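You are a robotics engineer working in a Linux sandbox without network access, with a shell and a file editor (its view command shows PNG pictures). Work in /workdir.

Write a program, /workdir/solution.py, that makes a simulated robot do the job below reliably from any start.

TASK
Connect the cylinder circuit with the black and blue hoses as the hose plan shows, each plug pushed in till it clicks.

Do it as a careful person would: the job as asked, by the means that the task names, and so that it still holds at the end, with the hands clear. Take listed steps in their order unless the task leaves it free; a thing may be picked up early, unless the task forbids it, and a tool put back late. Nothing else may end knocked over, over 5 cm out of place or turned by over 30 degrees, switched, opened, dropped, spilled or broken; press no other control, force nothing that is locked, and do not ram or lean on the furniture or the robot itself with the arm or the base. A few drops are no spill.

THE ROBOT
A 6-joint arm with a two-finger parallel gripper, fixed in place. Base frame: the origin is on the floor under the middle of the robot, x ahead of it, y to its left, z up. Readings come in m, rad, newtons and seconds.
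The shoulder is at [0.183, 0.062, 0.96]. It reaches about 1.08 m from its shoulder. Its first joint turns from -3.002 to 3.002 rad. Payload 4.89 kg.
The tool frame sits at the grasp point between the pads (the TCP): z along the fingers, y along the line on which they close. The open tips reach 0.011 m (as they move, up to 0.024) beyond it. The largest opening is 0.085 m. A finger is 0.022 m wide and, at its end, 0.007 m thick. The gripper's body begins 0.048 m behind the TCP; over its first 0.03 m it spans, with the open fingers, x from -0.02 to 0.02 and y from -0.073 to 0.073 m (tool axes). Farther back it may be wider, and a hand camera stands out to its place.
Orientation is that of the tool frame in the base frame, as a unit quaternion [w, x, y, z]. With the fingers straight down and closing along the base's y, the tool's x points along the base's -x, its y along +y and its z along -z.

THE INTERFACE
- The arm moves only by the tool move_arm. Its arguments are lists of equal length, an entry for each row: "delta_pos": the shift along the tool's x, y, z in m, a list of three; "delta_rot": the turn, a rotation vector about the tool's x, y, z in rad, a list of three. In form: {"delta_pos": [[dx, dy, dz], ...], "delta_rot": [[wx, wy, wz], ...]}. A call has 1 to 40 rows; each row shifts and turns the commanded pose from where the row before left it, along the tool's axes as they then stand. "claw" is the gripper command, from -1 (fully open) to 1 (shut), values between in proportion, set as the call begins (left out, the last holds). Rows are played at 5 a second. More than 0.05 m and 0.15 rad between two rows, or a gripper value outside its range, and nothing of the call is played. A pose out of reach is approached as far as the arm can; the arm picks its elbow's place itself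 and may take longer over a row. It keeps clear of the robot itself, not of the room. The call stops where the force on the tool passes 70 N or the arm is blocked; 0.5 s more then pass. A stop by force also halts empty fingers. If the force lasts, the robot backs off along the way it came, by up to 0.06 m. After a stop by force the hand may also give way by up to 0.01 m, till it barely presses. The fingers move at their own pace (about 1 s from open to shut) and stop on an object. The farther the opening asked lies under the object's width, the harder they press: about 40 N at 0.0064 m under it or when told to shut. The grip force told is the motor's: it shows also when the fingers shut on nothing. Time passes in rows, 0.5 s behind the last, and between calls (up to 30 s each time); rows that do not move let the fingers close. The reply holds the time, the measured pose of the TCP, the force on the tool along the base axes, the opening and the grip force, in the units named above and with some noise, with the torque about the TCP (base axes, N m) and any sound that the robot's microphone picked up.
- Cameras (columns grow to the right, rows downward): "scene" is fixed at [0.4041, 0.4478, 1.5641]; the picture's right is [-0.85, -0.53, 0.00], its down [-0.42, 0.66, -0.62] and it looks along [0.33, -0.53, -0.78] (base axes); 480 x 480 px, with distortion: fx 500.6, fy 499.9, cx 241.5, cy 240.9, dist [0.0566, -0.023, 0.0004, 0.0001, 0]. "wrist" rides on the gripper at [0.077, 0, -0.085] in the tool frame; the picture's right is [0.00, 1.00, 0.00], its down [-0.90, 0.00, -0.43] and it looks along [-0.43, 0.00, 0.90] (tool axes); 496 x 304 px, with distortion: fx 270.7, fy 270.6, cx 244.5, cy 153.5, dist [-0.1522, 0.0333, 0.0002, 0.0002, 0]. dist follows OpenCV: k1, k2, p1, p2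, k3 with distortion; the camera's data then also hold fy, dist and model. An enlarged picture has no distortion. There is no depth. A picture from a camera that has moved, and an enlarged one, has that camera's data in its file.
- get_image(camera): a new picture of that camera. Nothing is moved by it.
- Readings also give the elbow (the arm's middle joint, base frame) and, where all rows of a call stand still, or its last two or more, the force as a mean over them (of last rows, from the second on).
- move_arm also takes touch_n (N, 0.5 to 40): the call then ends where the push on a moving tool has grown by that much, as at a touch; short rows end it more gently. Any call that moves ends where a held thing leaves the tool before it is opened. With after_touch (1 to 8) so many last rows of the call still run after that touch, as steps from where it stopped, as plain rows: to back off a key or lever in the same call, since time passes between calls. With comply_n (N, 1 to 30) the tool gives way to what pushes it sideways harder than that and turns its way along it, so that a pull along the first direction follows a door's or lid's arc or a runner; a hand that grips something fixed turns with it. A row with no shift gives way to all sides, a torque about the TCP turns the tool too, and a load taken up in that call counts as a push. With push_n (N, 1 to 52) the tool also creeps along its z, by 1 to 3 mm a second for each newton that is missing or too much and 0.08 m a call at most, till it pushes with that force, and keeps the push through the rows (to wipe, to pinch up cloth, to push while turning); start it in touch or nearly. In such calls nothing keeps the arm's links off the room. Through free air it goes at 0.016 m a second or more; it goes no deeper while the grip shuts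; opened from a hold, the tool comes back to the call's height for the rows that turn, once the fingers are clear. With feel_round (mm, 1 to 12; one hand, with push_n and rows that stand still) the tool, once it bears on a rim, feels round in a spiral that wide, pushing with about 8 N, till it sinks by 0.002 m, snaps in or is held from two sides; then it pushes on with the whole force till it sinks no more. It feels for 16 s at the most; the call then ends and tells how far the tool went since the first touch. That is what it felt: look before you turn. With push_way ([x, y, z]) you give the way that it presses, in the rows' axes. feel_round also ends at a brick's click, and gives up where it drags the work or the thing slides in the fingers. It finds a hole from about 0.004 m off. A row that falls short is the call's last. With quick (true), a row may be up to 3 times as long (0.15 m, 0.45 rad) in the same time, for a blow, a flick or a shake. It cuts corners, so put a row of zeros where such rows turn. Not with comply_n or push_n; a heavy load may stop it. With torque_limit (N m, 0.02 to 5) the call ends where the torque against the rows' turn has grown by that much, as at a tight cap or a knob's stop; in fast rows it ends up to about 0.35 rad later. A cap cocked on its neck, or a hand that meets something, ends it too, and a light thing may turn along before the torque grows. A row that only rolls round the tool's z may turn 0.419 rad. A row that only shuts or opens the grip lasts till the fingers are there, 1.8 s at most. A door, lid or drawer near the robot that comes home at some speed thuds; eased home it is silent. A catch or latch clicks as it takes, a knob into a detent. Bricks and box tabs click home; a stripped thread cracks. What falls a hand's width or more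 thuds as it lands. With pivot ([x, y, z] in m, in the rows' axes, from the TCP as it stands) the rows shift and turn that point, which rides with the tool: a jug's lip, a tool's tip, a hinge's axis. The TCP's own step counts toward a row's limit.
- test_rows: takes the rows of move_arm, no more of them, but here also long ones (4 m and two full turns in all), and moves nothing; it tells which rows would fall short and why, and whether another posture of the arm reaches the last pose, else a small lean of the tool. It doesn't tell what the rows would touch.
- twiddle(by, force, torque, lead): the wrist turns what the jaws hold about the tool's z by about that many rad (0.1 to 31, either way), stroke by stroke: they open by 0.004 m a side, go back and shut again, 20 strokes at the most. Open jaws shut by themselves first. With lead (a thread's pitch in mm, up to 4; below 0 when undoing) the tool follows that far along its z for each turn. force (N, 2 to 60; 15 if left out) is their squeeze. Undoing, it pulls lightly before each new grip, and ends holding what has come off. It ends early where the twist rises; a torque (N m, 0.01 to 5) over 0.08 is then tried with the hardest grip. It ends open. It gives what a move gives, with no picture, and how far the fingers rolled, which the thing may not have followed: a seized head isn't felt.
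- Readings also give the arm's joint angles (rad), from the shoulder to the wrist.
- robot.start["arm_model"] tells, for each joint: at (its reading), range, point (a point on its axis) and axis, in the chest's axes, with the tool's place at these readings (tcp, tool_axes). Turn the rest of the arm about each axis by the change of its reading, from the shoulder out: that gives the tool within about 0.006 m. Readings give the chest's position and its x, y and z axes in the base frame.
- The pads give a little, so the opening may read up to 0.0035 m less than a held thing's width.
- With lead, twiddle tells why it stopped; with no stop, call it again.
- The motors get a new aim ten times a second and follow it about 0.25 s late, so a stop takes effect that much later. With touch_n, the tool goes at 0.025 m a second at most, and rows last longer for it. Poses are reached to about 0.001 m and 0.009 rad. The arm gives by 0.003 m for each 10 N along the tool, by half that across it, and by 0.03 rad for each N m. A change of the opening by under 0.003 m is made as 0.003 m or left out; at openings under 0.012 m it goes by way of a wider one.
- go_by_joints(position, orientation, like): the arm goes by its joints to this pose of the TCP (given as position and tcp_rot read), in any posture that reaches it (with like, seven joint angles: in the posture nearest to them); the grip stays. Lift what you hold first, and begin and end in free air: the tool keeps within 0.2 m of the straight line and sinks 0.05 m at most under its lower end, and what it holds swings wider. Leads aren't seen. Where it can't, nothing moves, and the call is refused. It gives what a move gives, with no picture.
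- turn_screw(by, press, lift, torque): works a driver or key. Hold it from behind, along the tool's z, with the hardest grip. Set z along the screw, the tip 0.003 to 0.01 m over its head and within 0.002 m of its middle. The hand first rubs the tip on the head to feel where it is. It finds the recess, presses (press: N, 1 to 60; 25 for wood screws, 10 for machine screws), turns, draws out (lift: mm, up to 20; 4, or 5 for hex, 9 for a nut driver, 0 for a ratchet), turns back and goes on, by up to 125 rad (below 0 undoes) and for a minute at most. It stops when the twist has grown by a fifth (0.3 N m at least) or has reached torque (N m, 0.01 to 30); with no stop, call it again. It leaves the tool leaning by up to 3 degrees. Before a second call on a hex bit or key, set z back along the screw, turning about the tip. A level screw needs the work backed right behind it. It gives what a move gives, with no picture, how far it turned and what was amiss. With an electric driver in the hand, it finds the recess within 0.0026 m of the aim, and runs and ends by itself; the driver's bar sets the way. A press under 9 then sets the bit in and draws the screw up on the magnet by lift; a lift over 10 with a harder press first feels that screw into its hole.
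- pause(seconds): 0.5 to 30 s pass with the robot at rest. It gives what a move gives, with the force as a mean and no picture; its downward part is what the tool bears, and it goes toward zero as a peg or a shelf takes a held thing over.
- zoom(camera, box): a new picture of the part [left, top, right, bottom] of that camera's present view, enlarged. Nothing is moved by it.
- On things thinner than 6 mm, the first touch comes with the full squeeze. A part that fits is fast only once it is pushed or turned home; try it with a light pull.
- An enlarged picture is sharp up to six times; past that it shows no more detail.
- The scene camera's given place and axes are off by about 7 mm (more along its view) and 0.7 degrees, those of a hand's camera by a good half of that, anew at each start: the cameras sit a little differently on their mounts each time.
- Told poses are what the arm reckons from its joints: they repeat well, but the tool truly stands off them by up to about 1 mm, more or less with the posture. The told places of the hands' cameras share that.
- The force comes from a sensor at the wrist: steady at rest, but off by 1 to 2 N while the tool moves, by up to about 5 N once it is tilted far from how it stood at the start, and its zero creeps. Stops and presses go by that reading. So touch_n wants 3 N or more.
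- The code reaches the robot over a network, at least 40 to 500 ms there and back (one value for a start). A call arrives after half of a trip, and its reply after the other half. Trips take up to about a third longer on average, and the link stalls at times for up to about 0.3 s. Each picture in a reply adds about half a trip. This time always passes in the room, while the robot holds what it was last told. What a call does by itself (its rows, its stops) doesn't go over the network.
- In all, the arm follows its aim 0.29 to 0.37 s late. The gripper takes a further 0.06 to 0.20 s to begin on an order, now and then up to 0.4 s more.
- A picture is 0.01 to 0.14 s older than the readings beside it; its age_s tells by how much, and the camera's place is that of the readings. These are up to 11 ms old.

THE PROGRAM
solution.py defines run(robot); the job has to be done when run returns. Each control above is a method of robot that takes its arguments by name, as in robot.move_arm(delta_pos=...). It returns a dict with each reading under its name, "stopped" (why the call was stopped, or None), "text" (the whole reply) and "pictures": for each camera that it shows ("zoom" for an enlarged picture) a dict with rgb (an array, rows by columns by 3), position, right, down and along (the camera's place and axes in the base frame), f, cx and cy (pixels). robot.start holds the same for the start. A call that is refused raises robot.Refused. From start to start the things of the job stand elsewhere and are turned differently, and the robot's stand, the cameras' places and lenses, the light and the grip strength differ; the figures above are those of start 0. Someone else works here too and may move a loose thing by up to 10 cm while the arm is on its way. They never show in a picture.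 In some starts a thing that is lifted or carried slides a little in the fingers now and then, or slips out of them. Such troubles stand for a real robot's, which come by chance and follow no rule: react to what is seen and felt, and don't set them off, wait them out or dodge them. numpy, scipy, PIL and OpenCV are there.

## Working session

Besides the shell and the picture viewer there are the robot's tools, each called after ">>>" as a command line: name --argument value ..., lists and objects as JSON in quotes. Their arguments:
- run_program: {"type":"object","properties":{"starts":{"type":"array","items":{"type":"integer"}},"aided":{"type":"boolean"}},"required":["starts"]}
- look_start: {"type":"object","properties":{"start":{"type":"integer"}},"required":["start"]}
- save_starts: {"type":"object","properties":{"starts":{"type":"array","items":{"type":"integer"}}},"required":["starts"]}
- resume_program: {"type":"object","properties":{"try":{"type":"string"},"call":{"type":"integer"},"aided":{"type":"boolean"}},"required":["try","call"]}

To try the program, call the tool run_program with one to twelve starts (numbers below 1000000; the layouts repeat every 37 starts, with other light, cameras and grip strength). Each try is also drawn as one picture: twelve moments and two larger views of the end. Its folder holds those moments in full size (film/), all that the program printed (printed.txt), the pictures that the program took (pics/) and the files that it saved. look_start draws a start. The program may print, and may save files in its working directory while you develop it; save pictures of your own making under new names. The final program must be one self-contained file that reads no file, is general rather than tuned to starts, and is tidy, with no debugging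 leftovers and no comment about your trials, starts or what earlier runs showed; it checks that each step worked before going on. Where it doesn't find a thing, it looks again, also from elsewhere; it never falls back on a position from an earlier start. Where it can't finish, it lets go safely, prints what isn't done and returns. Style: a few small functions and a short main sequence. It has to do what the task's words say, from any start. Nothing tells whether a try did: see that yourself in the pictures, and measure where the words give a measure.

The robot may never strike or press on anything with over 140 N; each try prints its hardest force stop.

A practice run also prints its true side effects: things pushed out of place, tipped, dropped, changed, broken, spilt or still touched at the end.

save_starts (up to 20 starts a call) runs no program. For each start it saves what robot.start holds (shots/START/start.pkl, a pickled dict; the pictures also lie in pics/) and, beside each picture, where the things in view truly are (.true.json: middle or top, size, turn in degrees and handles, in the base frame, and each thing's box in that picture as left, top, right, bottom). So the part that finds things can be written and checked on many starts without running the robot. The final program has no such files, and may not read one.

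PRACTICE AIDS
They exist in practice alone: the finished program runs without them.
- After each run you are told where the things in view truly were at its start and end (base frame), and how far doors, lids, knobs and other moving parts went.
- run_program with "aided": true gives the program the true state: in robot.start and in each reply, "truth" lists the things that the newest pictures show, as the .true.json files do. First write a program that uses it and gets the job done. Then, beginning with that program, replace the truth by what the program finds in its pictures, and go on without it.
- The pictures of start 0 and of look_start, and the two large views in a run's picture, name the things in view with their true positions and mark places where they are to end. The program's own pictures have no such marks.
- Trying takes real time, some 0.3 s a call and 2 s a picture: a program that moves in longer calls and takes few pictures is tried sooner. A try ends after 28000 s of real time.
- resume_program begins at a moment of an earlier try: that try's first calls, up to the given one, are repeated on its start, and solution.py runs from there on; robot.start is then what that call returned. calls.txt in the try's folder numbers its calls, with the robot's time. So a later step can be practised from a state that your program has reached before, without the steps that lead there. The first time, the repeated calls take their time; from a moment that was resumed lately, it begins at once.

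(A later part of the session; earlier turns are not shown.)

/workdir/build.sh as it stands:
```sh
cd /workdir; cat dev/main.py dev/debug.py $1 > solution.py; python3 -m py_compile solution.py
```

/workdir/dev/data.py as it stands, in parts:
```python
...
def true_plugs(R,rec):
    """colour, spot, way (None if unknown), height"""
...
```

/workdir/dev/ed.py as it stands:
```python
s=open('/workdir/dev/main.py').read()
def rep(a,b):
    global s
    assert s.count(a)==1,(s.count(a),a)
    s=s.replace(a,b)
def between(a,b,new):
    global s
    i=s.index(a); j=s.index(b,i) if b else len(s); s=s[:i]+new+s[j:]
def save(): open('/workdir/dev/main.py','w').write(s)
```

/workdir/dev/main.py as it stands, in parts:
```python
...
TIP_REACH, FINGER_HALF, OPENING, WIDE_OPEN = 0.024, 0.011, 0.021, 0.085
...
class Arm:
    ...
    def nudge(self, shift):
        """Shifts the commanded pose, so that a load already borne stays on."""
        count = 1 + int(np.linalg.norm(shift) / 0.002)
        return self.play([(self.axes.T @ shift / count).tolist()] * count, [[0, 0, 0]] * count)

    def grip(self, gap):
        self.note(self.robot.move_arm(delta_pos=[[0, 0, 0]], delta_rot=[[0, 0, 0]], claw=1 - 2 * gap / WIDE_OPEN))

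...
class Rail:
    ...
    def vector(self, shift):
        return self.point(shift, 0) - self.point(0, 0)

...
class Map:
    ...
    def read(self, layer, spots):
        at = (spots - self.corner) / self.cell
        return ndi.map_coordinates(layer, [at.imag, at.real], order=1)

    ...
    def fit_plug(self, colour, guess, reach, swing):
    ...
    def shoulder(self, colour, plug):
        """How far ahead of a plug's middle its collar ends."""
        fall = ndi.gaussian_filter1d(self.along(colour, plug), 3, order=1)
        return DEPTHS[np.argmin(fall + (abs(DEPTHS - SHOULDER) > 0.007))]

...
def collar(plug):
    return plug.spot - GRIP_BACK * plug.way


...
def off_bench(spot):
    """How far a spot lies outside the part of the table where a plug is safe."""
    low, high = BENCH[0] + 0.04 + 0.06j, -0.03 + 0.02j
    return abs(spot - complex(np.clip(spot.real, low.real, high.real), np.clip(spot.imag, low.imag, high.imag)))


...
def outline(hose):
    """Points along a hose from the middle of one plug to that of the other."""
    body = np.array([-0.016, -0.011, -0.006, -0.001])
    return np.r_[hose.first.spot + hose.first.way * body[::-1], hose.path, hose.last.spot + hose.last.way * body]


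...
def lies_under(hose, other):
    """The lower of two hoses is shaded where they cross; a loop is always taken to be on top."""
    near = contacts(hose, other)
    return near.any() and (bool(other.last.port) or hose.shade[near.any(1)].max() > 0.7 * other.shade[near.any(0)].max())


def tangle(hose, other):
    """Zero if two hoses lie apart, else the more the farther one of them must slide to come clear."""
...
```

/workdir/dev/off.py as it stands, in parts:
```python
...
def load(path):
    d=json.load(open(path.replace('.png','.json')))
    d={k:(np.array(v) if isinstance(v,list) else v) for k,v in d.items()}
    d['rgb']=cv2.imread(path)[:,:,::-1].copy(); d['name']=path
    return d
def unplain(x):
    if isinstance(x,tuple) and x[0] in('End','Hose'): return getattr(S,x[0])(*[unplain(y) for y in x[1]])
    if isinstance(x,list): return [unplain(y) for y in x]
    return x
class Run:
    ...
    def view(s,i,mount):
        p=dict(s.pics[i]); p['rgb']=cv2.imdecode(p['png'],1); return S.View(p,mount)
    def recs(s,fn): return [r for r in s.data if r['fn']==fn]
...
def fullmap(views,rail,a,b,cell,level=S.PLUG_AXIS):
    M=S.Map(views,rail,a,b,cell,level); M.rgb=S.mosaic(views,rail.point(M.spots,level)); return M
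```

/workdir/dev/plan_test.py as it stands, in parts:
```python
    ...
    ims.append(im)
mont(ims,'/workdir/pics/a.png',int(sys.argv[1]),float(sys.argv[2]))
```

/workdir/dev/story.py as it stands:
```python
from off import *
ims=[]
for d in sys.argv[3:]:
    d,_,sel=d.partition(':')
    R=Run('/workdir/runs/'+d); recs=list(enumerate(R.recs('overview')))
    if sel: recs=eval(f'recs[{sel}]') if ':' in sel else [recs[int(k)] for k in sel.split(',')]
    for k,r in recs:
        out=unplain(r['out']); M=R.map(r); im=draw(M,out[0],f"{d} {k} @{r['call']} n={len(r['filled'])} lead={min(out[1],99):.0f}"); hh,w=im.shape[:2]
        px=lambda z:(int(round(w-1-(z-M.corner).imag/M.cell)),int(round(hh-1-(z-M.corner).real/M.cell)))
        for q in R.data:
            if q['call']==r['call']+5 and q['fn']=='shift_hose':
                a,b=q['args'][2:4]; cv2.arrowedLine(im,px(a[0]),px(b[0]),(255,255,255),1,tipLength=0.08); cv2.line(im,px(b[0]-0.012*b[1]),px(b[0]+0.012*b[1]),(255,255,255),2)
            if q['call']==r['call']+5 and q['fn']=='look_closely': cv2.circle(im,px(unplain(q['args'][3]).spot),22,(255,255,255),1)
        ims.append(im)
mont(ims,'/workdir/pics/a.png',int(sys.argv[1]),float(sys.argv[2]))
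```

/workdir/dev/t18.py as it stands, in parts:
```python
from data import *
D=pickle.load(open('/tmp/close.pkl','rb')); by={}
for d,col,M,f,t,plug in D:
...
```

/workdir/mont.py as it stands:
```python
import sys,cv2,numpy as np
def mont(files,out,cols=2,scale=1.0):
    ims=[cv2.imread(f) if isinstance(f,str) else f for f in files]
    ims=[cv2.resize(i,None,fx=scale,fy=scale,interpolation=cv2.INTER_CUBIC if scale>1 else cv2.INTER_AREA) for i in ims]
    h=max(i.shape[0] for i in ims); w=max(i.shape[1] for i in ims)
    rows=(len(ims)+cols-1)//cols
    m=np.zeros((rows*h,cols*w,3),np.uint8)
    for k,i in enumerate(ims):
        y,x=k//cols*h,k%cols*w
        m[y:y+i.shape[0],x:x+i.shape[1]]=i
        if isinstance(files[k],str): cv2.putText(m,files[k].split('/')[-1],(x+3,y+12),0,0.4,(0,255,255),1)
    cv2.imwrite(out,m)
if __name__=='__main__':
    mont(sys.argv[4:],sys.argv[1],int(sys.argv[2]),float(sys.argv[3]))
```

>>> run_program --starts '[14,15,16,18,19,20,21,22]' --aided true

```text
start 14: the program ran to its end; ended at 1066 s after 522 calls; force stops 0; side effects: none; picture: runs/021_start14/film.png
truly, at the start (base frame, m): black hose middle [0.758, -0.023, 0.743]; black hose plug middle [0.804, 0.098, 0.746], turned 158.0 degrees; black hose plug middle [0.711, -0.144, 0.747], turned -112.0 degrees; black hose middle [0.775, -0.137, 0.744]; black hose plug middle [0.744, -0.011, 0.747], turned -75.0 degrees; black hose plug middle [0.803, -0.263, 0.746], turned -165.0 degrees; blue hose middle [0.665, -0.203, 0.743]; blue hose plug middle [0.675, 0.002, 0.746], turned -175.0 degrees; blue hose plug middle [0.651, -0.407, 0.746], turned -176.0 degrees; blue hose middle [0.698, -0.014, 0.743]; blue hose plug middle [0.637, 0.181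, 0.746], turned -169.0 degrees; blue hose plug middle [0.76, -0.209, 0.746], turned -171.0 degrees; blue hose middle [0.634, -0.155, 0.744]; blue hose plug middle [0.582, 0.042, 0.746], turned -161.0 degrees; blue hose plug middle [0.689, -0.352, 0.746], turned -156.0 degrees
truly, at the end (base frame, m): black hose middle [0.787, 0.058, 0.768]; black hose plug middle [0.857, 0.078, 0.778], turned -110.0 degrees; black hose plug middle [0.858, 0.024, 0.778], turned -76.0 degrees; black hose middle [0.786, -0.04, 0.771]; black hose plug middle [0.858, -0.008, 0.778], turned 8.0 degrees; black hose plug middle [0.858, -0.062, 0.778], turned -64.0 degrees; blue hose middle [0.756, -0.232, 0.761]; blue hose plug middle [0.859, -0.158, 0.778], turned -66.0 degrees; blue hose plug middle [0.859, -0.32, 0.778], turned -93.0 degrees; blue hose middle [0.761, 0.004, 0.763]; blue hose plug middle [0.858, 0.11, 0.778], turned -25.0 degrees; blue hose plug middle [0.859, -0.094, 0.778], turned 81.0 degrees; blue hose middle [0.753, -0.168, 0.759]; blue hose plug middle [0.859, -0.126, 0.778], turned -81.0 degrees; blue hose plug middle [0.859, -0.22, 0.778], turned 128.0 degrees
All five hoses are connected.

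start 15: the program ran to its end; ended at 914 s after 492 calls; force stops 0; side effects: none; picture: runs/021_start15/film.png
truly, at the start (base frame, m): black hose middle [0.793, -0.146, 0.745]; black hose plug middle [0.786, -0.017, 0.746], turned -157.0 degrees; black hose plug middle [0.791, -0.276, 0.746], turned -179.0 degrees; black hose middle [0.793, -0.132, 0.744]; black hose plug middle [0.726, -0.021, 0.746], turned -149.0 degrees; black hose plug middle [0.85, -0.248, 0.747], turned -68.0 degrees; blue hose middle [0.813, -0.208, 0.743]; blue hose plug middle [0.835, -0.004, 0.746], turned 179.0 degrees; blue hose plug middle [0.788, -0.411, 0.746], turned 176.0 degrees; blue hose middle [0.652, -0.177, 0.743]; blue hose plug middle [0.648, 0.028, 0.746], turned 176.0 degrees; blue hose plug middle [0.655, -0.382, 0.746], turned 175.0 degrees; blue hose middle [0.63, -0.063, 0.743]; blue hose plug middle [0.642, 0.141, 0.746], turned 172.0 degrees; blue hose plug middle [0.619, -0.267, 0.746], turned 172.0 degrees; coil spring middle [0.633, 0.23, 0.748], turned 120.0 degrees
truly, at the end (base frame, m): black hose middle [0.786, 0.052, 0.771]; black hose plug middle [0.859, 0.078, 0.778], turned 34.0 degrees; black hose plug middle [0.859, 0.024, 0.778], turned -38.0 degrees; black hose middle [0.788, -0.044, 0.767]; black hose plug middle [0.859, -0.008, 0.778], turned -96.0 degrees; black hose plug middle [0.859, -0.062, 0.778], turned -87.0 degrees; blue hose middle [0.762, 0.011, 0.758]; blue hose plug middle [0.859, 0.109, 0.778], turned 68.0 degrees; blue hose plug middle [0.859, -0.094, 0.779], turned -16.0 degrees; blue hose middle [0.756, -0.241, 0.76]; blue hose plug middle [0.859, -0.158, 0.778], turned -71.0 degrees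; blue hose plug middle [0.858, -0.32, 0.778], turned -126.0 degrees; blue hose middle [0.753, -0.168, 0.759]; blue hose plug middle [0.859, -0.126, 0.778], turned 57.0 degrees; blue hose plug middle [0.859, -0.22, 0.778], turned -173.0 degrees
All five hoses are connected.

start 16: the program ran to its end; ended at 919 s after 466 calls; force stops 0; side effects: none; picture: runs/021_start16/film.png
truly, at the start (base frame, m): black hose middle [0.863, -0.014, 0.743]; black hose plug middle [0.846, 0.115, 0.746], turned -175.0 degrees; black hose plug middle [0.88, -0.142, 0.746], turned -175.0 degrees; black hose middle [0.841, -0.167, 0.744]; black hose plug middle [0.779, -0.054, 0.747], turned -57.0 degrees; black hose plug middle [0.885, -0.289, 0.746], turned -163.0 degrees; blue hose middle [0.768, -0.173, 0.744]; blue hose plug middle [0.772, 0.031, 0.747], turned -91.0 degrees; blue hose plug middle [0.768, -0.377, 0.746], turned 179.0 degrees; blue hose middle [0.764, -0.122, 0.743]; blue hose plug middle [0.71, 0.076, 0.746], turned -172.0 degrees; blue hose plug middle [0.821, -0.318, 0.746], turned -171.0 degrees; blue hose middle [0.777, -0.015, 0.743]; blue hose plug middle [0.72, 0.181, 0.746], turned -163.0 degrees; blue hose plug middle [0.822, -0.213, 0.746], turned -167.0 degrees
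truly, at the end (base frame, m): black hose middle [0.836, 0.054, 0.768]; black hose plug middle [0.908, 0.078, 0.778], turned -56.0 degrees; black hose plug middle [0.908, 0.024, 0.778], turned -116.0 degrees; black hose middle [0.838, -0.045, 0.765]; black hose plug middle [0.909, -0.009, 0.778], turned 80.0 degrees; black hose plug middle [0.909, -0.063, 0.778], turned 98.0 degrees; blue hose middle [0.812, 0.012, 0.758]; blue hose plug middle [0.909, 0.11, 0.778], turned 4.0 degrees; blue hose plug middle [0.908, -0.095, 0.778], turned -79.0 degrees; blue hose middle [0.807, -0.201, 0.759]; blue hose plug middle [0.908, -0.126, 0.778], turned 22.0 degrees; blue hose plug middle [0.908, -0.221, 0.778], turned 132.0 degrees; blue hose middle [0.808, -0.235, 0.76]; blue hose plug middle [0.908, -0.159, 0.778], turned 93.0 degrees; blue hose plug middle [0.909, -0.321, 0.778], turned 92.0 degrees
All five hoses are connected.

start 18: the program ran to its end; ended at 1001 s after 479 calls; force stops 0; side effects: none; picture: runs/021_start18/film.png
truly, at the start (base frame, m): black hose middle [0.833, -0.035, 0.745]; black hose plug middle [0.826, 0.095, 0.746], turned -180.0 degrees; black hose plug middle [0.844, -0.164, 0.746], turned -160.0 degrees; black hose middle [0.803, -0.119, 0.743]; black hose plug middle [0.846, 0.003, 0.746], turned 146.0 degrees; black hose plug middle [0.761, -0.241, 0.746], turned 170.0 degrees; blue hose middle [0.781, -0.011, 0.744]; blue hose plug middle [0.767, 0.191, 0.746], turned -175.0 degrees; blue hose plug middle [0.815, -0.212, 0.746], turned -153.0 degrees; blue hose middle [0.723, -0.125, 0.743]; blue hose plug middle [0.731, 0.08, 0.746], turned 172.0 degrees; blue hose plug middle [0.714, -0.33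, 0.746], turned 172.0 degrees; blue hose middle [0.599, -0.021, 0.743]; blue hose plug middle [0.606, 0.183, 0.746], turned 173.0 degrees; blue hose plug middle [0.593, -0.226, 0.746], turned 173.0 degrees
truly, at the end (base frame, m): black hose middle [0.787, 0.099, 0.764]; black hose plug middle [0.858, 0.127, 0.778], turned -100.0 degrees; black hose plug middle [0.859, 0.074, 0.778], turned -92.0 degrees; black hose middle [0.786, 0.01, 0.769]; black hose plug middle [0.858, 0.042, 0.778], turned 98.0 degrees; black hose plug middle [0.858, -0.012, 0.778], turned -164.0 degrees; blue hose middle [0.752, -0.117, 0.758]; blue hose plug middle [0.858, -0.076, 0.778], turned -67.0 degrees; blue hose plug middle [0.859, -0.17, 0.778], turned -156.0 degrees; blue hose middle [0.756, -0.194, 0.76]; blue hose plug middle [0.859, -0.108, 0.778], turned -160.0 degrees; blue hose plug middle [0.858, -0.27, 0.778], turned -83.0 degrees; blue hose middle [0.762, 0.06, 0.759]; blue hose plug middle [0.859, 0.16, 0.778], turned -161.0 degrees; blue hose plug middle [0.859, -0.045, 0.778], turned -87.0 degrees
All five hoses are connected.

start 19: the program ran to its end; ended at 817 s after 380 calls; force stops 0; side effects: none; picture: runs/021_start19/film.png
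truly, at the start (base frame, m): black hose middle [0.856, -0.06, 0.743]; black hose plug middle [0.889, 0.065, 0.746], turned 163.0 degrees; black hose plug middle [0.823, -0.186, 0.746], turned 163.0 degrees; black hose middle [0.787, -0.119, 0.743]; black hose plug middle [0.783, 0.011, 0.746], turned 179.0 degrees; black hose plug middle [0.791, -0.249, 0.746], turned 180.0 degrees; blue hose middle [0.724, -0.017, 0.743]; blue hose plug middle [0.72, 0.188, 0.746], turned 177.0 degrees; blue hose plug middle [0.728, -0.222, 0.746], turned 177.0 degrees; blue hose middle [0.718, -0.214, 0.743]; blue hose plug middle [0.714, -0.009, 0.746], turned 172.0 degrees; blue hose plug middle [0.721, -0.418, 0.746], turned 175.0 degrees; blue hose middle [0.678, -0.102, 0.743]; blue hose plug middle [0.689, 0.102, 0.746], turned 172.0 degrees; blue hose plug middle [0.666, -0.307, 0.746], turned 172.0 degrees
truly, at the end (base frame, m): black hose middle [0.836, -0.032, 0.772]; black hose plug middle [0.909, -0.008, 0.778], turned -89.0 degrees; black hose plug middle [0.908, -0.062, 0.778], turned -90.0 degrees; black hose middle [0.836, 0.045, 0.77]; black hose plug middle [0.908, 0.078, 0.778], turned -65.0 degrees; black hose plug middle [0.909, 0.024, 0.778], turned -90.0 degrees; blue hose middle [0.803, -0.164, 0.758]; blue hose plug middle [0.908, -0.126, 0.778], turned 25.0 degrees; blue hose plug middle [0.908, -0.22, 0.778], turned 112.0 degrees; blue hose middle [0.806, -0.243, 0.76]; blue hose plug middle [0.909, -0.158, 0.778], turned -77.0 degrees; blue hose plug middle [0.909, -0.32, 0.778], turned -91.0 degrees; blue hose middle [0.812, 0.011, 0.758]; blue hose plug middle [0.909, 0.11, 0.778], turned -44.0 degrees; blue hose plug middle [0.909, -0.095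, 0.778], turned -90.0 degrees
All five hoses are connected.

start 20: the program ran to its end; ended at 738 s after 352 calls; force stops 0; side effects: none; picture: runs/021_start20/film.png
truly, at the start (base frame, m): black hose middle [0.721, -0.158, 0.743]; black hose plug middle [0.694, -0.031, 0.746], turned -171.0 degrees; black hose plug middle [0.748, -0.285, 0.746], turned -170.0 degrees; black hose middle [0.684, -0.244, 0.743]; black hose plug middle [0.698, -0.115, 0.746], turned 116.0 degrees; black hose plug middle [0.67, -0.373, 0.746], turned 170.0 degrees; blue hose middle [0.611, -0.224, 0.743]; blue hose plug middle [0.609, -0.02, 0.746], turned 176.0 degrees; blue hose plug middle [0.613, -0.429, 0.746], turned 175.0 degrees; blue hose middle [0.567, -0.126, 0.743]; blue hose plug middle [0.564, 0.079, 0.746], turned 175.0 degrees; blue hose plug middle [0.57, -0.331, 0.746], turned 175.0 degrees; blue hose middle [0.515, -0.19, 0.743]; blue hose plug middle [0.525, 0.015, 0.746], turned 172.0 degrees; blue hose plug middle [0.505, -0.394, 0.746], turned 172.0 degrees
truly, at the end (base frame, m): black hose middle [0.687, 0.054, 0.77]; black hose plug middle [0.759, 0.078, 0.778], turned -31.0 degrees; black hose plug middle [0.759, 0.024, 0.778], turned -122.0 degrees; black hose middle [0.687, -0.04, 0.77]; black hose plug middle [0.759, -0.008, 0.778], turned -6.0 degrees; black hose plug middle [0.758, -0.062, 0.778], turned -81.0 degrees; blue hose middle [0.661, 0.015, 0.759]; blue hose plug middle [0.759, 0.11, 0.778], turned 78.0 degrees; blue hose plug middle [0.758, -0.093, 0.778], turned -91.0 degrees; blue hose middle [0.653, -0.176, 0.759]; blue hose plug middle [0.758, -0.125, 0.778], turned -70.0 degrees; blue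 hose plug middle [0.759, -0.22, 0.778], turned -156.0 degrees; blue hose middle [0.656, -0.233, 0.76]; blue hose plug middle [0.759, -0.158, 0.778], turned -28.0 degrees; blue hose plug middle [0.759, -0.32, 0.778], turned -151.0 degrees
All five hoses are connected.

start 21: the program ran to its end; ended at 701 s after 375 calls; force stops 0; side effects: none; picture: runs/021_start21/film.png
truly, at the start (base frame, m): black hose middle [0.732, -0.025, 0.743]; black hose plug middle [0.746, 0.104, 0.746], turned 171.0 degrees; black hose plug middle [0.717, -0.154, 0.746], turned 171.0 degrees; black hose middle [0.785, -0.149, 0.743]; black hose plug middle [0.766, -0.021, 0.746], turned -174.0 degrees; black hose plug middle [0.803, -0.278, 0.746], turned -174.0 degrees; blue hose middle [0.698, -0.14, 0.743]; blue hose plug middle [0.678, 0.064, 0.746], turned -179.0 degrees; blue hose plug middle [0.719, -0.343, 0.746], turned -179.0 degrees; blue hose middle [0.579, -0.017, 0.743]; blue hose plug middle [0.54, 0.184, 0.746], turned -174.0 degrees; blue hose plug middle [0.619, -0.218, 0.746], turned -175.0 degrees; blue hose middle [0.544, -0.078, 0.743]; blue hose plug middle [0.536, 0.127, 0.746], turned 177.0 degrees; blue hose plug middle [0.553, -0.282, 0.746], turned 177.0 degrees; coil spring middle [0.583, 0.23, 0.748], turned 120.0 degrees
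truly, at the end (base frame, m): black hose middle [0.736, 0.052, 0.77]; black hose plug middle [0.809, 0.078, 0.778], turned 44.0 degrees; black hose plug middle [0.809, 0.024, 0.778], turned -117.0 degrees; black hose middle [0.737, -0.041, 0.769]; black hose plug middle [0.808, -0.008, 0.778], turned 36.0 degrees; black hose plug middle [0.809, -0.062, 0.778], turned 51.0 degrees; blue hose middle [0.712, 0.009, 0.758]; blue hose plug middle [0.808, 0.109, 0.778], turned 84.0 degrees; blue hose plug middle [0.809, -0.095, 0.778], turned 90.0 degrees; blue hose middle [0.702, -0.178, 0.758]; blue hose plug middle [0.808, -0.126, 0.778], turned 16.0 degrees; blue hose plug middle [0.809, -0.22, 0.778], turned 139.0 degrees; blue hose middle [0.706, -0.234, 0.76]; blue hose plug middle [0.809, -0.158, 0.778], turned -72.0 degrees; blue hose plug middle [0.809, -0.32, 0.778], turned -130.0 degrees
All five hoses are connected.

start 22: the program ran to its end; ended at 813 s after 423 calls; force stops 0; side effects: none; picture: runs/021_start22/film.png
truly, at the start (base frame, m): black hose middle [0.734, -0.138, 0.743]; black hose plug middle [0.698, -0.014, 0.746], turned -166.0 degrees; black hose plug middle [0.77, -0.263, 0.746], turned -166.0 degrees; black hose middle [0.706, -0.255, 0.743]; black hose plug middle [0.675, -0.129, 0.746], turned -168.0 degrees; black hose plug middle [0.737, -0.381, 0.746], turned -168.0 degrees; blue hose middle [0.635, -0.109, 0.743]; blue hose plug middle [0.651, 0.095, 0.746], turned 171.0 degrees; blue hose plug middle [0.619, -0.313, 0.746], turned 170.0 degrees; blue hose middle [0.651, -0.221, 0.743]; blue hose plug middle [0.661, -0.017, 0.746], turned 172.0 degrees; blue hose plug middle [0.642, -0.426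, 0.746], turned 172.0 degrees; blue hose middle [0.57, -0.13, 0.743]; blue hose plug middle [0.598, 0.072, 0.746], turned 167.0 degrees; blue hose plug middle [0.542, -0.333, 0.746], turned 167.0 degrees
truly, at the end (base frame, m): black hose middle [0.737, 0.004, 0.769]; black hose plug middle [0.809, 0.028, 0.778], turned 73.0 degrees; black hose plug middle [0.809, -0.026, 0.778], turned -104.0 degrees; black hose middle [0.736, -0.091, 0.77]; black hose plug middle [0.808, -0.058, 0.778], turned -28.0 degrees; black hose plug middle [0.809, -0.112, 0.778], turned -93.0 degrees; blue hose middle [0.706, -0.282, 0.761]; blue hose plug middle [0.809, -0.207, 0.778], turned -44.0 degrees; blue hose plug middle [0.809, -0.369, 0.778], turned -66.0 degrees; blue hose middle [0.702, -0.227, 0.759]; blue hose plug middle [0.808, -0.176, 0.778], turned -25.0 degrees; blue hose plug middle [0.809, -0.27, 0.778], turned -126.0 degrees; blue hose middle [0.712, -0.038, 0.758]; blue hose plug middle [0.808, 0.06, 0.778], turned 86.0 degrees; blue hose plug middle [0.809, -0.144, 0.778], turned -89.0 degrees
All five hoses are connected.
```

```bash
cd /workdir/dev; python3 brief.py 021_start{14,15,16,18,19,20,21,22}
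```

```text
== 021_start14 Rail(0.8689+0.1097j,0.7392,-0.0012)
0 @11 [P2] free cov1 bla61(19cm) T6(3cm) SHIFT
1 @26 [P2] free cov1 bla45(9cm) T68(8cm) SHIFT
3 @73 lead=27.1 [start 1] notfree cov0 bla4(7cm) blu55(6cm) T38(6cm) SHIFT
4 @88 lead=24.1 [start 1] notfree cov0 bla-0(4cm) blu-49(5cm) T-9(1cm) SHIFT
5 @103 lead=27.6 [start 1] notfree cov0 blu-48(5cm) T-15(1cm) SHIFT
6 @118 lead=27.3 [start 1] notfree cov0 blu-51(3cm) T-16(1cm) SHIFT [STOP carry:  in row 5: the force on the tool ch]
7 @132 lead=27.5 [start 1] notfree cov0 blu-52(16cm) T-15(0cm) SHIFT [STOP carry:  in row 4: the force on the tool ch]
8 @146 lead=27.2 [start 1] notfree cov0 blu-49(5cm) T-16(1cm) SHIFT [STOP carry:  in row 4: the force on the tool ch]
9 @160 lead=27.4 [start 1] notfree cov0 blu-50(2cm) T-16(1cm) SHIFT [STOP carry:  in row 4: the force on the tool ch]
10 @174 lead=26.7 [start 1] notfree cov0 blu-49(3cm) T-16(1cm) SHIFT [STOP carry:  in row 4: the force on the tool ch]
11 @188 lead=26.5 [start 1] notfree cov0 blu-50(2cm) T36(6cm) SHIFT
13 @234 [start 2] free cov0 blu77(14cm) SHIFT
17 @342 lead=11.9 [valve 1] notfree cov0 blu-25(8cm) blu-60(5cm) T46(9cm) SHIFT
23 @515 PLAY {0.4,-0.0,0.2,0.4,0.2,-0.0,-0.0,-0.2,-0.2,-0.2}
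   clean: 10 t=1066.1
== 021_start15 Rail(0.8678+0.1103j,0.7399,0.0022)
1 @43 lead=7.42 [start 1] notfree cov0 bla14(32cm) T53(8cm) SHIFT
2 @58 lead=26.5 start 1 c3.1 L1.61 NOPICK gap 0.0148 rise 0.0011
3 @74 lead=25.5 start 1 c3.1 L1.56 NOPICK gap 0.0148 rise 0.0008
4 @90 lead=26.3 T7(1cm) SHIFT
5 @105 lead=26.3 start 1 c2.9 L1.56 NOPICK gap 0.0148 rise 0.0008
6 @121 lead=26.1 start 1 c2.6 L1.56 NOPICK gap 0.0148 rise 0.0008
7 @137 lead=21.2 T8(1cm) SHIFT
8 @152 lead=26.1 start 1 c3.2 L1.55 NOPICK gap 0.0148 rise 0.0006
10 @201 [start 2] free cov0 blu0(20cm) start 2 c1.1 L1.63 pick ok 19(-2,2) g39
11 @233 lead=25.9 [valve 14] notfree cov0 blu9(18cm) T41(7cm) SHIFT
12 @248 lead=27.6 [valve 14] free cov1 blu103(14cm) T-66(1cm) SHIFT
20 @485 PLAY {-0.0,-0.6,-0.0,-0.0,-0.4,-0.8,0.2,-0.0,-0.0,0.4}
   clean: 9 t=914.5
== 021_start16 Rail(0.9175+0.1114j,0.7381,0.0029)
2 @73 [start 2] notfree cov0 blu57(31cm) T41(26cm) SHIFT
3 @88 [start 2] notfree cov0 blu-72(8cm) blu-66(2cm) blu29(8cm) T64(15cm) SHIFT [STOP carry:  in row 7: the force on the tool ch]
4 @103 [start 2] free cov0 blu37(8cm) SHIFT
7 @182 [P1] notfree cov2 blu-2(6cm) T109(18cm) SHIFT
9 @229 lead=14.6 [valve 1] notfree cov0 blu-47(4cm) blu-68(6cm) T48(7cm) SHIFT [STOP carry:  in row 7: the force on the tool ch]
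10 @244 lead=18.8 [valve 1] notfree cov0 blu-1(13cm) T36(15cm) SHIFT
11 @259 lead=17.1 [valve 1] notfree cov0 blu50(3cm) T49(2cm) SHIFT
13 @305 [valve 4] free cov1 blu50(9cm) T29(15cm) SHIFT
15 @351 lead=17.2 [A] free cov1 blu98(5cm) T20(7cm) SHIFT
17 @397 [valve 2] free cov1 T7(19cm) valve 2 c3.6 L2.01 pick ok 17(-1,1) g36
19 @459 PLAY {0.4,0.6,0.4,0.2,-0.4,-0.8,0.8,1.0,-0.0,-0.0}
   clean: 9 t=918.9
== 021_start18 Rail(0.8683+0.1608j,0.7383,0.0015)
0 @11 [P2] notfree cov0 blu96(24cm) T20(none) SHIFT
1 @26 [P2] notfree cov1 bla90(8cm) T20(none) SHIFT
2 @41 [P2] notfree cov1 bla63(6cm) T94(10cm) SHIFT
3 @56 [P2] free cov1 bla61(5cm) T34(7cm) SHIFT
5 @102 lead=28.4 [start 1] notfree cov1 bla116(10cm) T28(6cm) SHIFT
7 @149 [start 2] free cov0 blu53(7cm) SHIFT
9 @195 lead=28.2 [valve 14] notfree cov1 blu142(7cm) T37(3cm) SHIFT
11 @241 [P1] free cov0 blu40(3cm) SHIFT
12 @256 [P1] free cov0 blu5(3cm) P1 c1.9 L1.83 pick ok 18(-1,2) g36
14 @318 [valve 4] notfree cov0 blu5(3cm) T30(6cm) SHIFT
17 @395 [valve 2] free cov1 T18(2cm) SHIFT
18 @410 [valve 2] free cov1 T-1(2cm) valve 2 c4.5 L1.87 pick ok 19(1,2) g39
20 @472 PLAY {-0.0,-0.2,0.2,-0.4,0.4,-0.0,0.6,-0.6,-0.0,-0.0}
   clean: 8 t=1001.0
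== 021_start19 Rail(0.9184+0.1094j,0.7393,-0.0010)
0 @11 [P2] free cov0 bla65(18cm) SHIFT
6 @184 lead=5.43 valve 1 c5.4 L1.94 pick ok 20(1,2) g37
7 @216 [valve 4] notfree cov0 blu-2(12cm) T43(5cm) SHIFT
9 @262 lead=23.8 [A] free cov1 blu22(9cm) T33(11cm) SHIFT
13 @373 PLAY {0.4,-0.2,-0.2,0.4,-0.0,-0.0,0.6,-0.0,0.4,-0.2}
   clean: 9 t=816.7
== 021_start20 Rail(0.7686+0.1092j,0.7400,-0.0017)
0 @11 [P2] free cov1 bla53(3cm) T60(19cm) SHIFT
11 @345 PLAY {-0.0,-0.0,0.2,-0.0,-0.2,-0.4,-0.0,0.6,-0.0,-0.0}
   clean: 10 t=737.5
== 021_start21 Rail(0.8182+0.1116j,0.7391,0.0029)
1 @43 lead=26.1 [start 1] notfree cov0 blu71(15cm) T55(2cm) SHIFT
3 @90 [start 2] notfree cov0 T20(none) RAKE
8 @229 [valve 4] notfree cov0 T167(13cm) SHIFT
13 @368 PLAY {-0.0,-0.0,0.2,-0.2,-0.2,-0.2,0.6,0.2,0.2,0.4}
   clean: 10 t=701.2
== 021_start22 Rail(0.8185+0.0586j,0.7388,-0.0015)
2 @74 [start 2] notfree cov0 blu48(12cm) T54(7cm) SHIFT
5 @151 [P1] free cov0 blu19(6cm) SHIFT
6 @166 [P1] free cov0 blu37(6cm) SHIFT
7 @181 [P1] free cov0 blu20(8cm) SHIFT
10 @259 [valve 4] notfree cov0 blu-48(16cm) T60(5cm) SHIFT
13 @337 [valve 2] notfree cov0 T77(3cm) SHIFT
16 @416 PLAY {-0.2,0.2,-0.0,0.2,-0.2,-0.2,0.8,-0.2,-0.2,-0.6}
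   clean: 10 t=812.6
```

```bash
cd /workdir/dev; python3 story.py 3 0.8 021_start14:3,4,6,10,11 021_start15:2; cp ../pics/a.png ../pics/b.png; cat t12.py; python3 t12.py '021_start15' | cut -c1-170; sed -n '/> plug_in @63/,/< plug_in/p' ../runs/021_start15/log.txt | cut -c1-150
```

```text
from data import *
for d in sorted(g for a in sys.argv[1:] for g in glob.glob('/workdir/runs/'+a)):
    R=Run(d); rows=[]
    for rec in R.recs('look_closely'):
        a=unplain(rec['args']); col,plug=a[2],a[3]; rail=S.Rail(rec['rail']); c=0.05+0.05j
        M=fullmap([R.view(rec['views'][0],rec['mount'])],rail,plug.spot-c,plug.spot+c,0.0004); f=M.fit_plug(col,plug,0.005,0.2)
        T=[t for t in true_plugs(R,rec) if t[0]==col]
        if not T: continue
        t=min(T,key=lambda t:abs(t[1]-f.spot))
        e=lambda f:((f.spot-0.017*f.way)-(t[1]-0.017*(t[2] or f.way)))/f.way*1000
        rows.append((np.degrees(np.angle(f.way)),e(f).real,e(f).imag,e(plug).real,col=='blue'))
    r=np.array(rows,float); L=r[:,0]>0
    print(d[-11:],'table %.1f'%((rail.table-0.74)*1000),'mount',(rec['mount']*1000).round(1),'left',np.median(r[L,1:4],0).round(1),'right',np.median(r[~L,1:4],0).round(1),'range',r[:,1].min().round(1),r[:,1].max().round(1))
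021_start15 table -0.1 mount [-1.1  5.8 -3.5  0.1 -2.3 -2.5] left [2.  1.4 1.8] right [ 3.3  0.7 -1.2] range 1.6 3.9
> plug_in @63 . Rail(0.8678+0.1103j,0.7399,0.0022) Hose(black,End(-10.0-32.0j,0deg,2.00,P2),End(-182.1-186.7j,-117deg,1.93,None),3.1) start 1
> look_closely @63 . Rail(0.8678+0.1103j,0.7399,0.0022) black End(-182.1-186.7j,-117deg,1.93,None) 0
    #64 t=116.2 p=[0.6974, -0.0544, 0.8438] F=[-0.25, -0.25, 0.46] gap=0.0853 g=0.0 
< look_closely End(-183.8-193.0j,-116deg,1.61,None)
> pick @65 . Rail(0.8678+0.1103j,0.7399,0.0022) End(-183.8-193.0j,-116deg,1.61,None) 0
> touch_down @65 . Rail(0.8678+0.1103j,0.7399,0.0022) -0.1716-0.1681j -0.4391-0.8984j 0 0.0210
    #66 t=118.3 p=[0.6965, -0.0583, 0.8238] F=[-0.27, 0.22, 0.46] gap=0.0208 g=0.0 
    #67 t=121.5 p=[0.6965, -0.0583, 0.7695] F=[-0.27, -0.06, 0.64] gap=0.0208 g=0.2 
    #68 t=123.5 p=[0.6962, -0.0583, 0.765] F=[-0.4, -0.2, 1.2] gap=0.0208 g=0.0 stopped in row 7: the force on the tool changed by as much as was aske
    #69 t=124.7 p=[0.6962, -0.0583, 0.765] F=[-0.41, -0.15, 0.84] gap=0.0208 g=0.1 
< touch_down 0.0011
    #70 t=125.8 p=[0.6962, -0.0583, 0.7651] F=[-0.52, -0.15, 0.97] gap=0.0148 g=4.6 
    #71 t=127.7 p=[0.6933, -0.0642, 0.7649] F=[-0.06, 0.69, -0.02] gap=0.0148 g=4.2 
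    #72 t=128.8 p=[0.6933, -0.0641, 0.7649] F=[-0.06, 0.73, -0.03] gap=0.0148 g=34.8 
> let_go @72 .
    #73 t=130.0 p=[0.6933, -0.0642, 0.7649] F=[-0.04, 0.73, -0.1] gap=0.0208 g=0.1 
    #74 t=131.9 p=[0.694, -0.0642, 0.8451] F=[-0.26, 0.13, -0.2] gap=0.0208 g=0.0 
< let_go None
< pick None
< plug_in False
```

View /workdir/pics/b.png

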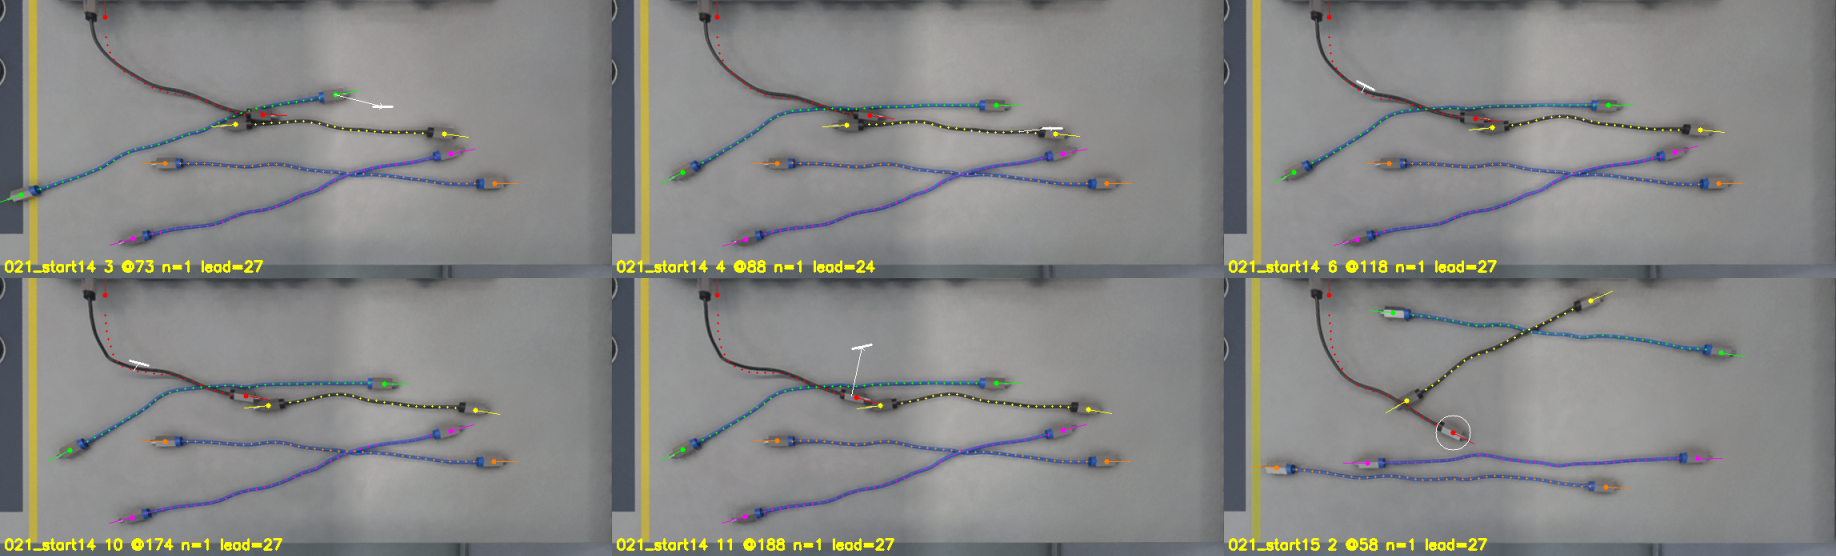

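```bash
cd /workdir/dev; cat data.py; cat > t23.py <<'E'
from data import *
rows=[]
for d in sorted(g for a in sys.argv[1:] for g in glob.glob('/workdir/runs/'+a)):
    R=Run(d)
    for rec in R.recs('look_closely'):
        if not rec['views']: continue
        a=unplain(rec['args']); col,plug=a[2],a[3]; rail=S.Rail(rec['rail']); c=0.05+0.05j
        M=fullmap([R.view(rec['views'][0],rec['mount'])],rail,plug.spot-c,plug.spot+c,0.0004); f=M.fit_plug(col,plug,0.005,0.2)
        T=[t for t in true_plugs(R,rec) if t[0]==col]
        if not T: continue
        t=min(T,key=lambda t:abs(t[1]-f.spot))
        g=f._replace(spot=f.spot+(M.shoulder(col,f)-S.SHOULDER)*f.way)
        e=lambda f:((f.spot-0.017*f.way)-(t[1]-0.017*(t[2] or f.way)))/f.way*1000
        u,v=np.meshgrid(np.arange(-0.035,0.025,0.0004),np.arange(-0.012,0.012,0.0004))
        P=f.spot+f.way*(u+1j*v); rgb=np.dstack([M.read(M.rgb[...,i],P) for i in range(3)])
        rows.append(dict(name=d[-11:]+f"@{rec['call']}",col=col,over=e(plug),fit=e(f),out=e(g),rgb=rgb,tint=M.read(M.tint[col],P),edges=M.read(M.edges,P),score=f.score,way=np.degrees(np.angle(f.way))))
pickle.dump(rows,open('/tmp/close.pkl','wb'))
E
python3 t23.py '019_*' '02[01]_*'; cat > t24.py <<'E'
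from off import *
rows=pickle.load(open('/tmp/close.pkl','rb'))
for col in('black','blue'):
    for k in('over','fit','out'):
        e=np.array([r[k] for r in rows if r['col']==col]); print(col,k,len(e),'along',np.percentile(e.real,[0,5,50,95,100]).round(1),'across',np.percentile(e.imag,[0,5,50,95,100]).round(1))
rows.sort(key=lambda r:-abs(r['out'].real)); ims=[]
for r in rows[:24]:
    im=cv2.resize((r['rgb']*140).clip(0,255).astype(np.uint8)[...,::-1],None,fx=2,fy=2)
    for x,c in(((r['out']-r['fit']).real,(0,0,255)),(-r['fit'].real,(0,255,0))):
        X=int((35-11.8+x)/0.2); cv2.line(im,(X,15),(X,25),c,1); cv2.line(im,(X,95),(X,118),c,1)
    cv2.putText(im,f"{r['name'][4:]} {r['out'].real:.1f} {r['way']:.0f}",(2,12),0,0.45,(0,255,255),1); ims.append(im)
mont(ims,'/workdir/pics/a.png',6,1)
E
python3 t24.py
```

```text
from off import *
def true_plugs(R,rec):
    """colour, spot, way (None if unknown), height"""
    rail=S.Rail(rec['rail']); out=[]; T=[t for i in rec['views'] for t in R.truth(i)]
    ends=np.array([c for t in T if t['name'].endswith('hose') for c in t['corners']]).reshape(-1,3)
    for t in T:
        if t['name'].endswith('plug'):
            m=np.array(t['centre']); z=rail.spot(m); c=t['name'].split()[0]
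            if all(abs(z-o[1])>0.003 or o[0]!=c for o in out):
                dd=abs(np.linalg.norm(ends-m,axis=1)-0.02); way=None
                if len(dd) and dd.min()<0.0016: way=S.direction(z-rail.spot(ends[dd.argmin()]))
                out.append((c,z,way,m[2]-0.74))
    return out
def overviews(pats):
    for pat in pats:
        for d in sorted(glob.glob('/workdir/runs/'+pat)):
            R=Run(d)
            for k,rec in enumerate(R.recs('overview')):
                if R.truth(rec['views'][0]) or R.truth(rec['views'][-1]): yield d.split('/')[-1],k,R,rec
def crop(M,layer,spot,way,scale=3):
    u,v=np.meshgrid(np.arange(-50,30,1/scale),np.arange(-18,18,1/scale)); z=spot+way*(u+1j*v)/1000
    if layer.ndim==3: return np.dstack([M.read(layer[...,c],z) for c in (2,1,0)])
    return np.dstack([M.read(layer,z)]*3)
black over 77 along [-2.2 -1.6  0.7  2.8  3.3] across [-2.1 -1.4  0.1  1.3  2.2]
black fit 77 along [-2.4 -1.1  1.9  3.4  3.7] across [-1.8 -1.5 -0.1  1.4  1.7]
black out 77 along [-1.6 -0.4  1.2  5.   5.5] across [-1.8 -1.5 -0.1  1.4  1.7]
blue over 105 along [-1.4 -0.1  1.5  3.2  3.6] across [-2.  -1.4  0.2  1.   1.5]
blue fit 105 along [0.1 1.1 2.7 3.7 4.1] across [-2.1 -1.2 -0.1  1.6  2.2]
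blue out 105 along [-1.5 -0.5  0.8  2.   2.9] across [-2.1 -1.2 -0.1  1.6  2.2]
```

View /workdir/pics/a.png

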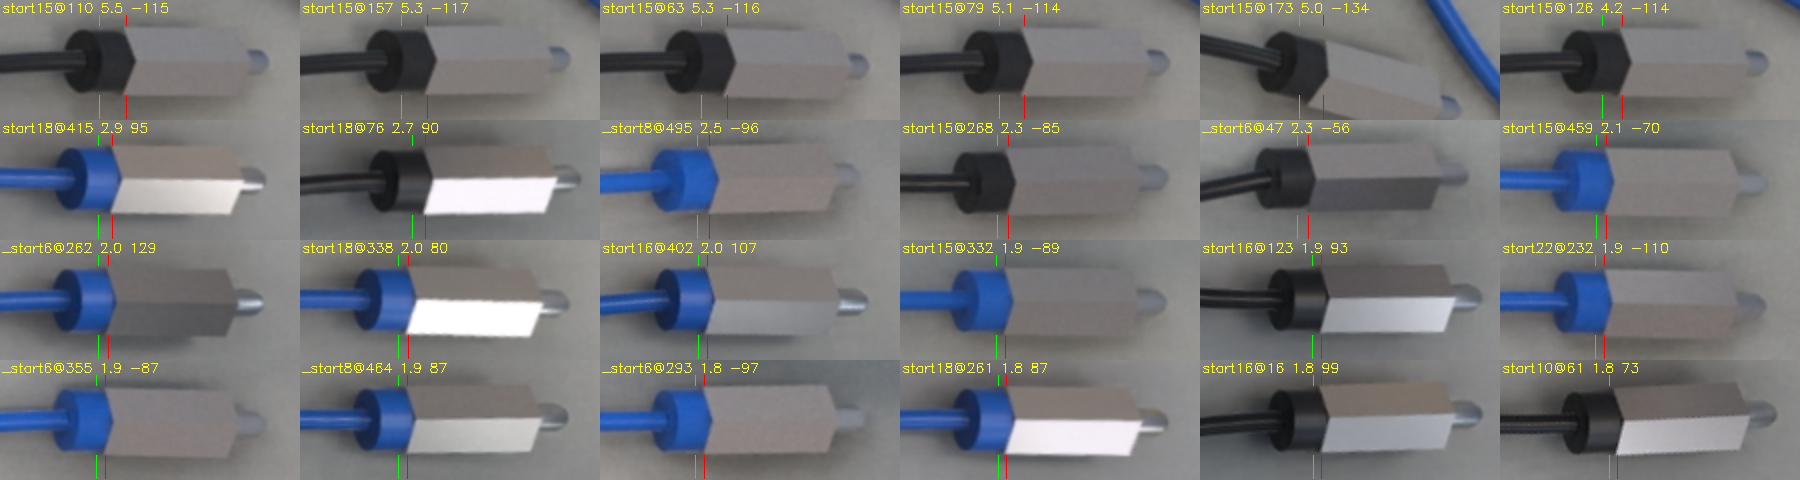

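```bash
cd /workdir/dev; python3 - <<'E'
import glob,re,numpy as np
G=[]
for f in glob.glob('/workdir/runs/02[01]_*/log.txt'):
    L=open(f).read().split('\n')
    for i,l in enumerate(L):
        if l.startswith('< touch_down') and i+4<len(L) and L[i+4].startswith('< pick 0'):
            G.append([float(re.search(r'gap=(\S+)',L[i+k])[1]) for k in(1,2,3)])
print(len(G),np.percentile(G,[0,5,50,95,100],axis=0)*1000)
E
cat > /tmp/p.py <<'E'
import sys; sys.path.insert(0,'/workdir/dev')
import ed
ed.rep('''        arm.grip(0.013)
        arm.nudge(rail.vector(0.007 * plug.way))
''','''        arm.grip(0.013)
        if arm.gap > 0.0142:                # on the wider body, so the collar lies farther back
            arm.grip(OPENING)
            arm.nudge(rail.vector(-0.004 * plug.way))
            arm.grip(0.013)
        arm.nudge(rail.vector(0.007 * plug.way))
''')
ed.rep("weights = [1.5 if other is moved or lies_under(target, other) else 0.2 for other in others]",
 "weights = [1.5 if lies_under(target, other) or (other is moved and not lies_under(other, target)) else 0.2\n                   for other in others]")
ed.rep("dice.uniform(0.02, 0.32)","dice.uniform(0, 0.32)")
ed.rep("if off_bench(spot) > 0.01 or any(","if abs(spot - line[index]) < 0.025 or off_bench(spot) > 0.01 or any(")
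ed.rep("(behind > 0.1 or not hose.first.port)","(behind > 0.12 or not hose.first.port)")
ed.rep("abs(outline(hose) - collar(target.last)).min() < 0.03))]","abs(outline(hose) - collar(target.last)).min() < 0.05))]")
ed.save()
E
python3 /tmp/p.py; python3 plan_test.py 3 0.8 021_start14:3,4,6 021_start16:3,9 021_start18:0; sh ../build.sh
```

```text
140 [[12.2 12.2 11.5]
 [12.4 12.4 11.9]
 [13.  13.  12. ]
 [13.3 13.5 12.2]
 [14.3 14.3 12.2]]
0.107 3.6 5.0 | 0.01 3.5 5.5 | 0.01 4.1 4.8 | 0.06 3.6 3.3 | 0.048 3.5 3.9 | 0.095 3.9 1.0 | 
```

View /workdir/pics/a.png

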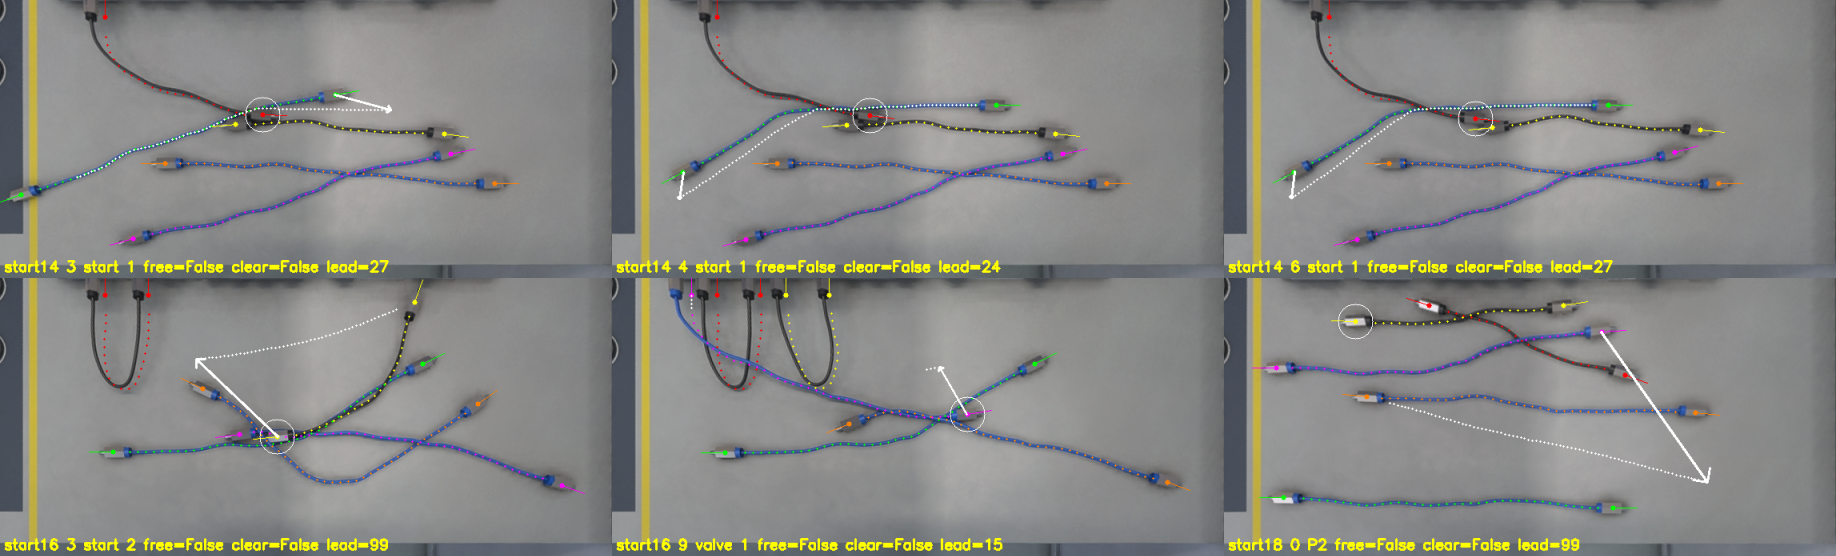

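```bash
cd /workdir/dev; cat > /tmp/p.py <<'E'
import sys; sys.path.insert(0,'/workdir/dev')
import ed
ed.rep("arm.gap > 0.0142: ","arm.gap > 0.0145: ")
ed.rep("(not free and abs(outline(hose) - collar(target.last)).min() < 0.05))]","(not free and crowding(target.last, hose) > 0))]")
ed.rep("sum(weight * tangle(target, other) for other, weight in zip(others, weights))","sum(weight * tangle(target, other) + crowding(target.last, other) for other, weight in zip(others, weights))")
ed.rep('''def trail(goal''','''def crowding(plug, hose):
    return max(0.04 - abs(outline(hose) - plug.spot + 0.012 * plug.way).min(), 0)


def trail(goal''')
ed.save()
E
python3 /tmp/p.py; python3 plan_test.py 3 0.8 021_start14:3,4,6; sh ../build.sh
```

```text
0.107 3.4 5.0 | 0.024 3.5 4.2 | 0.01 3.7 4.4 | 
```

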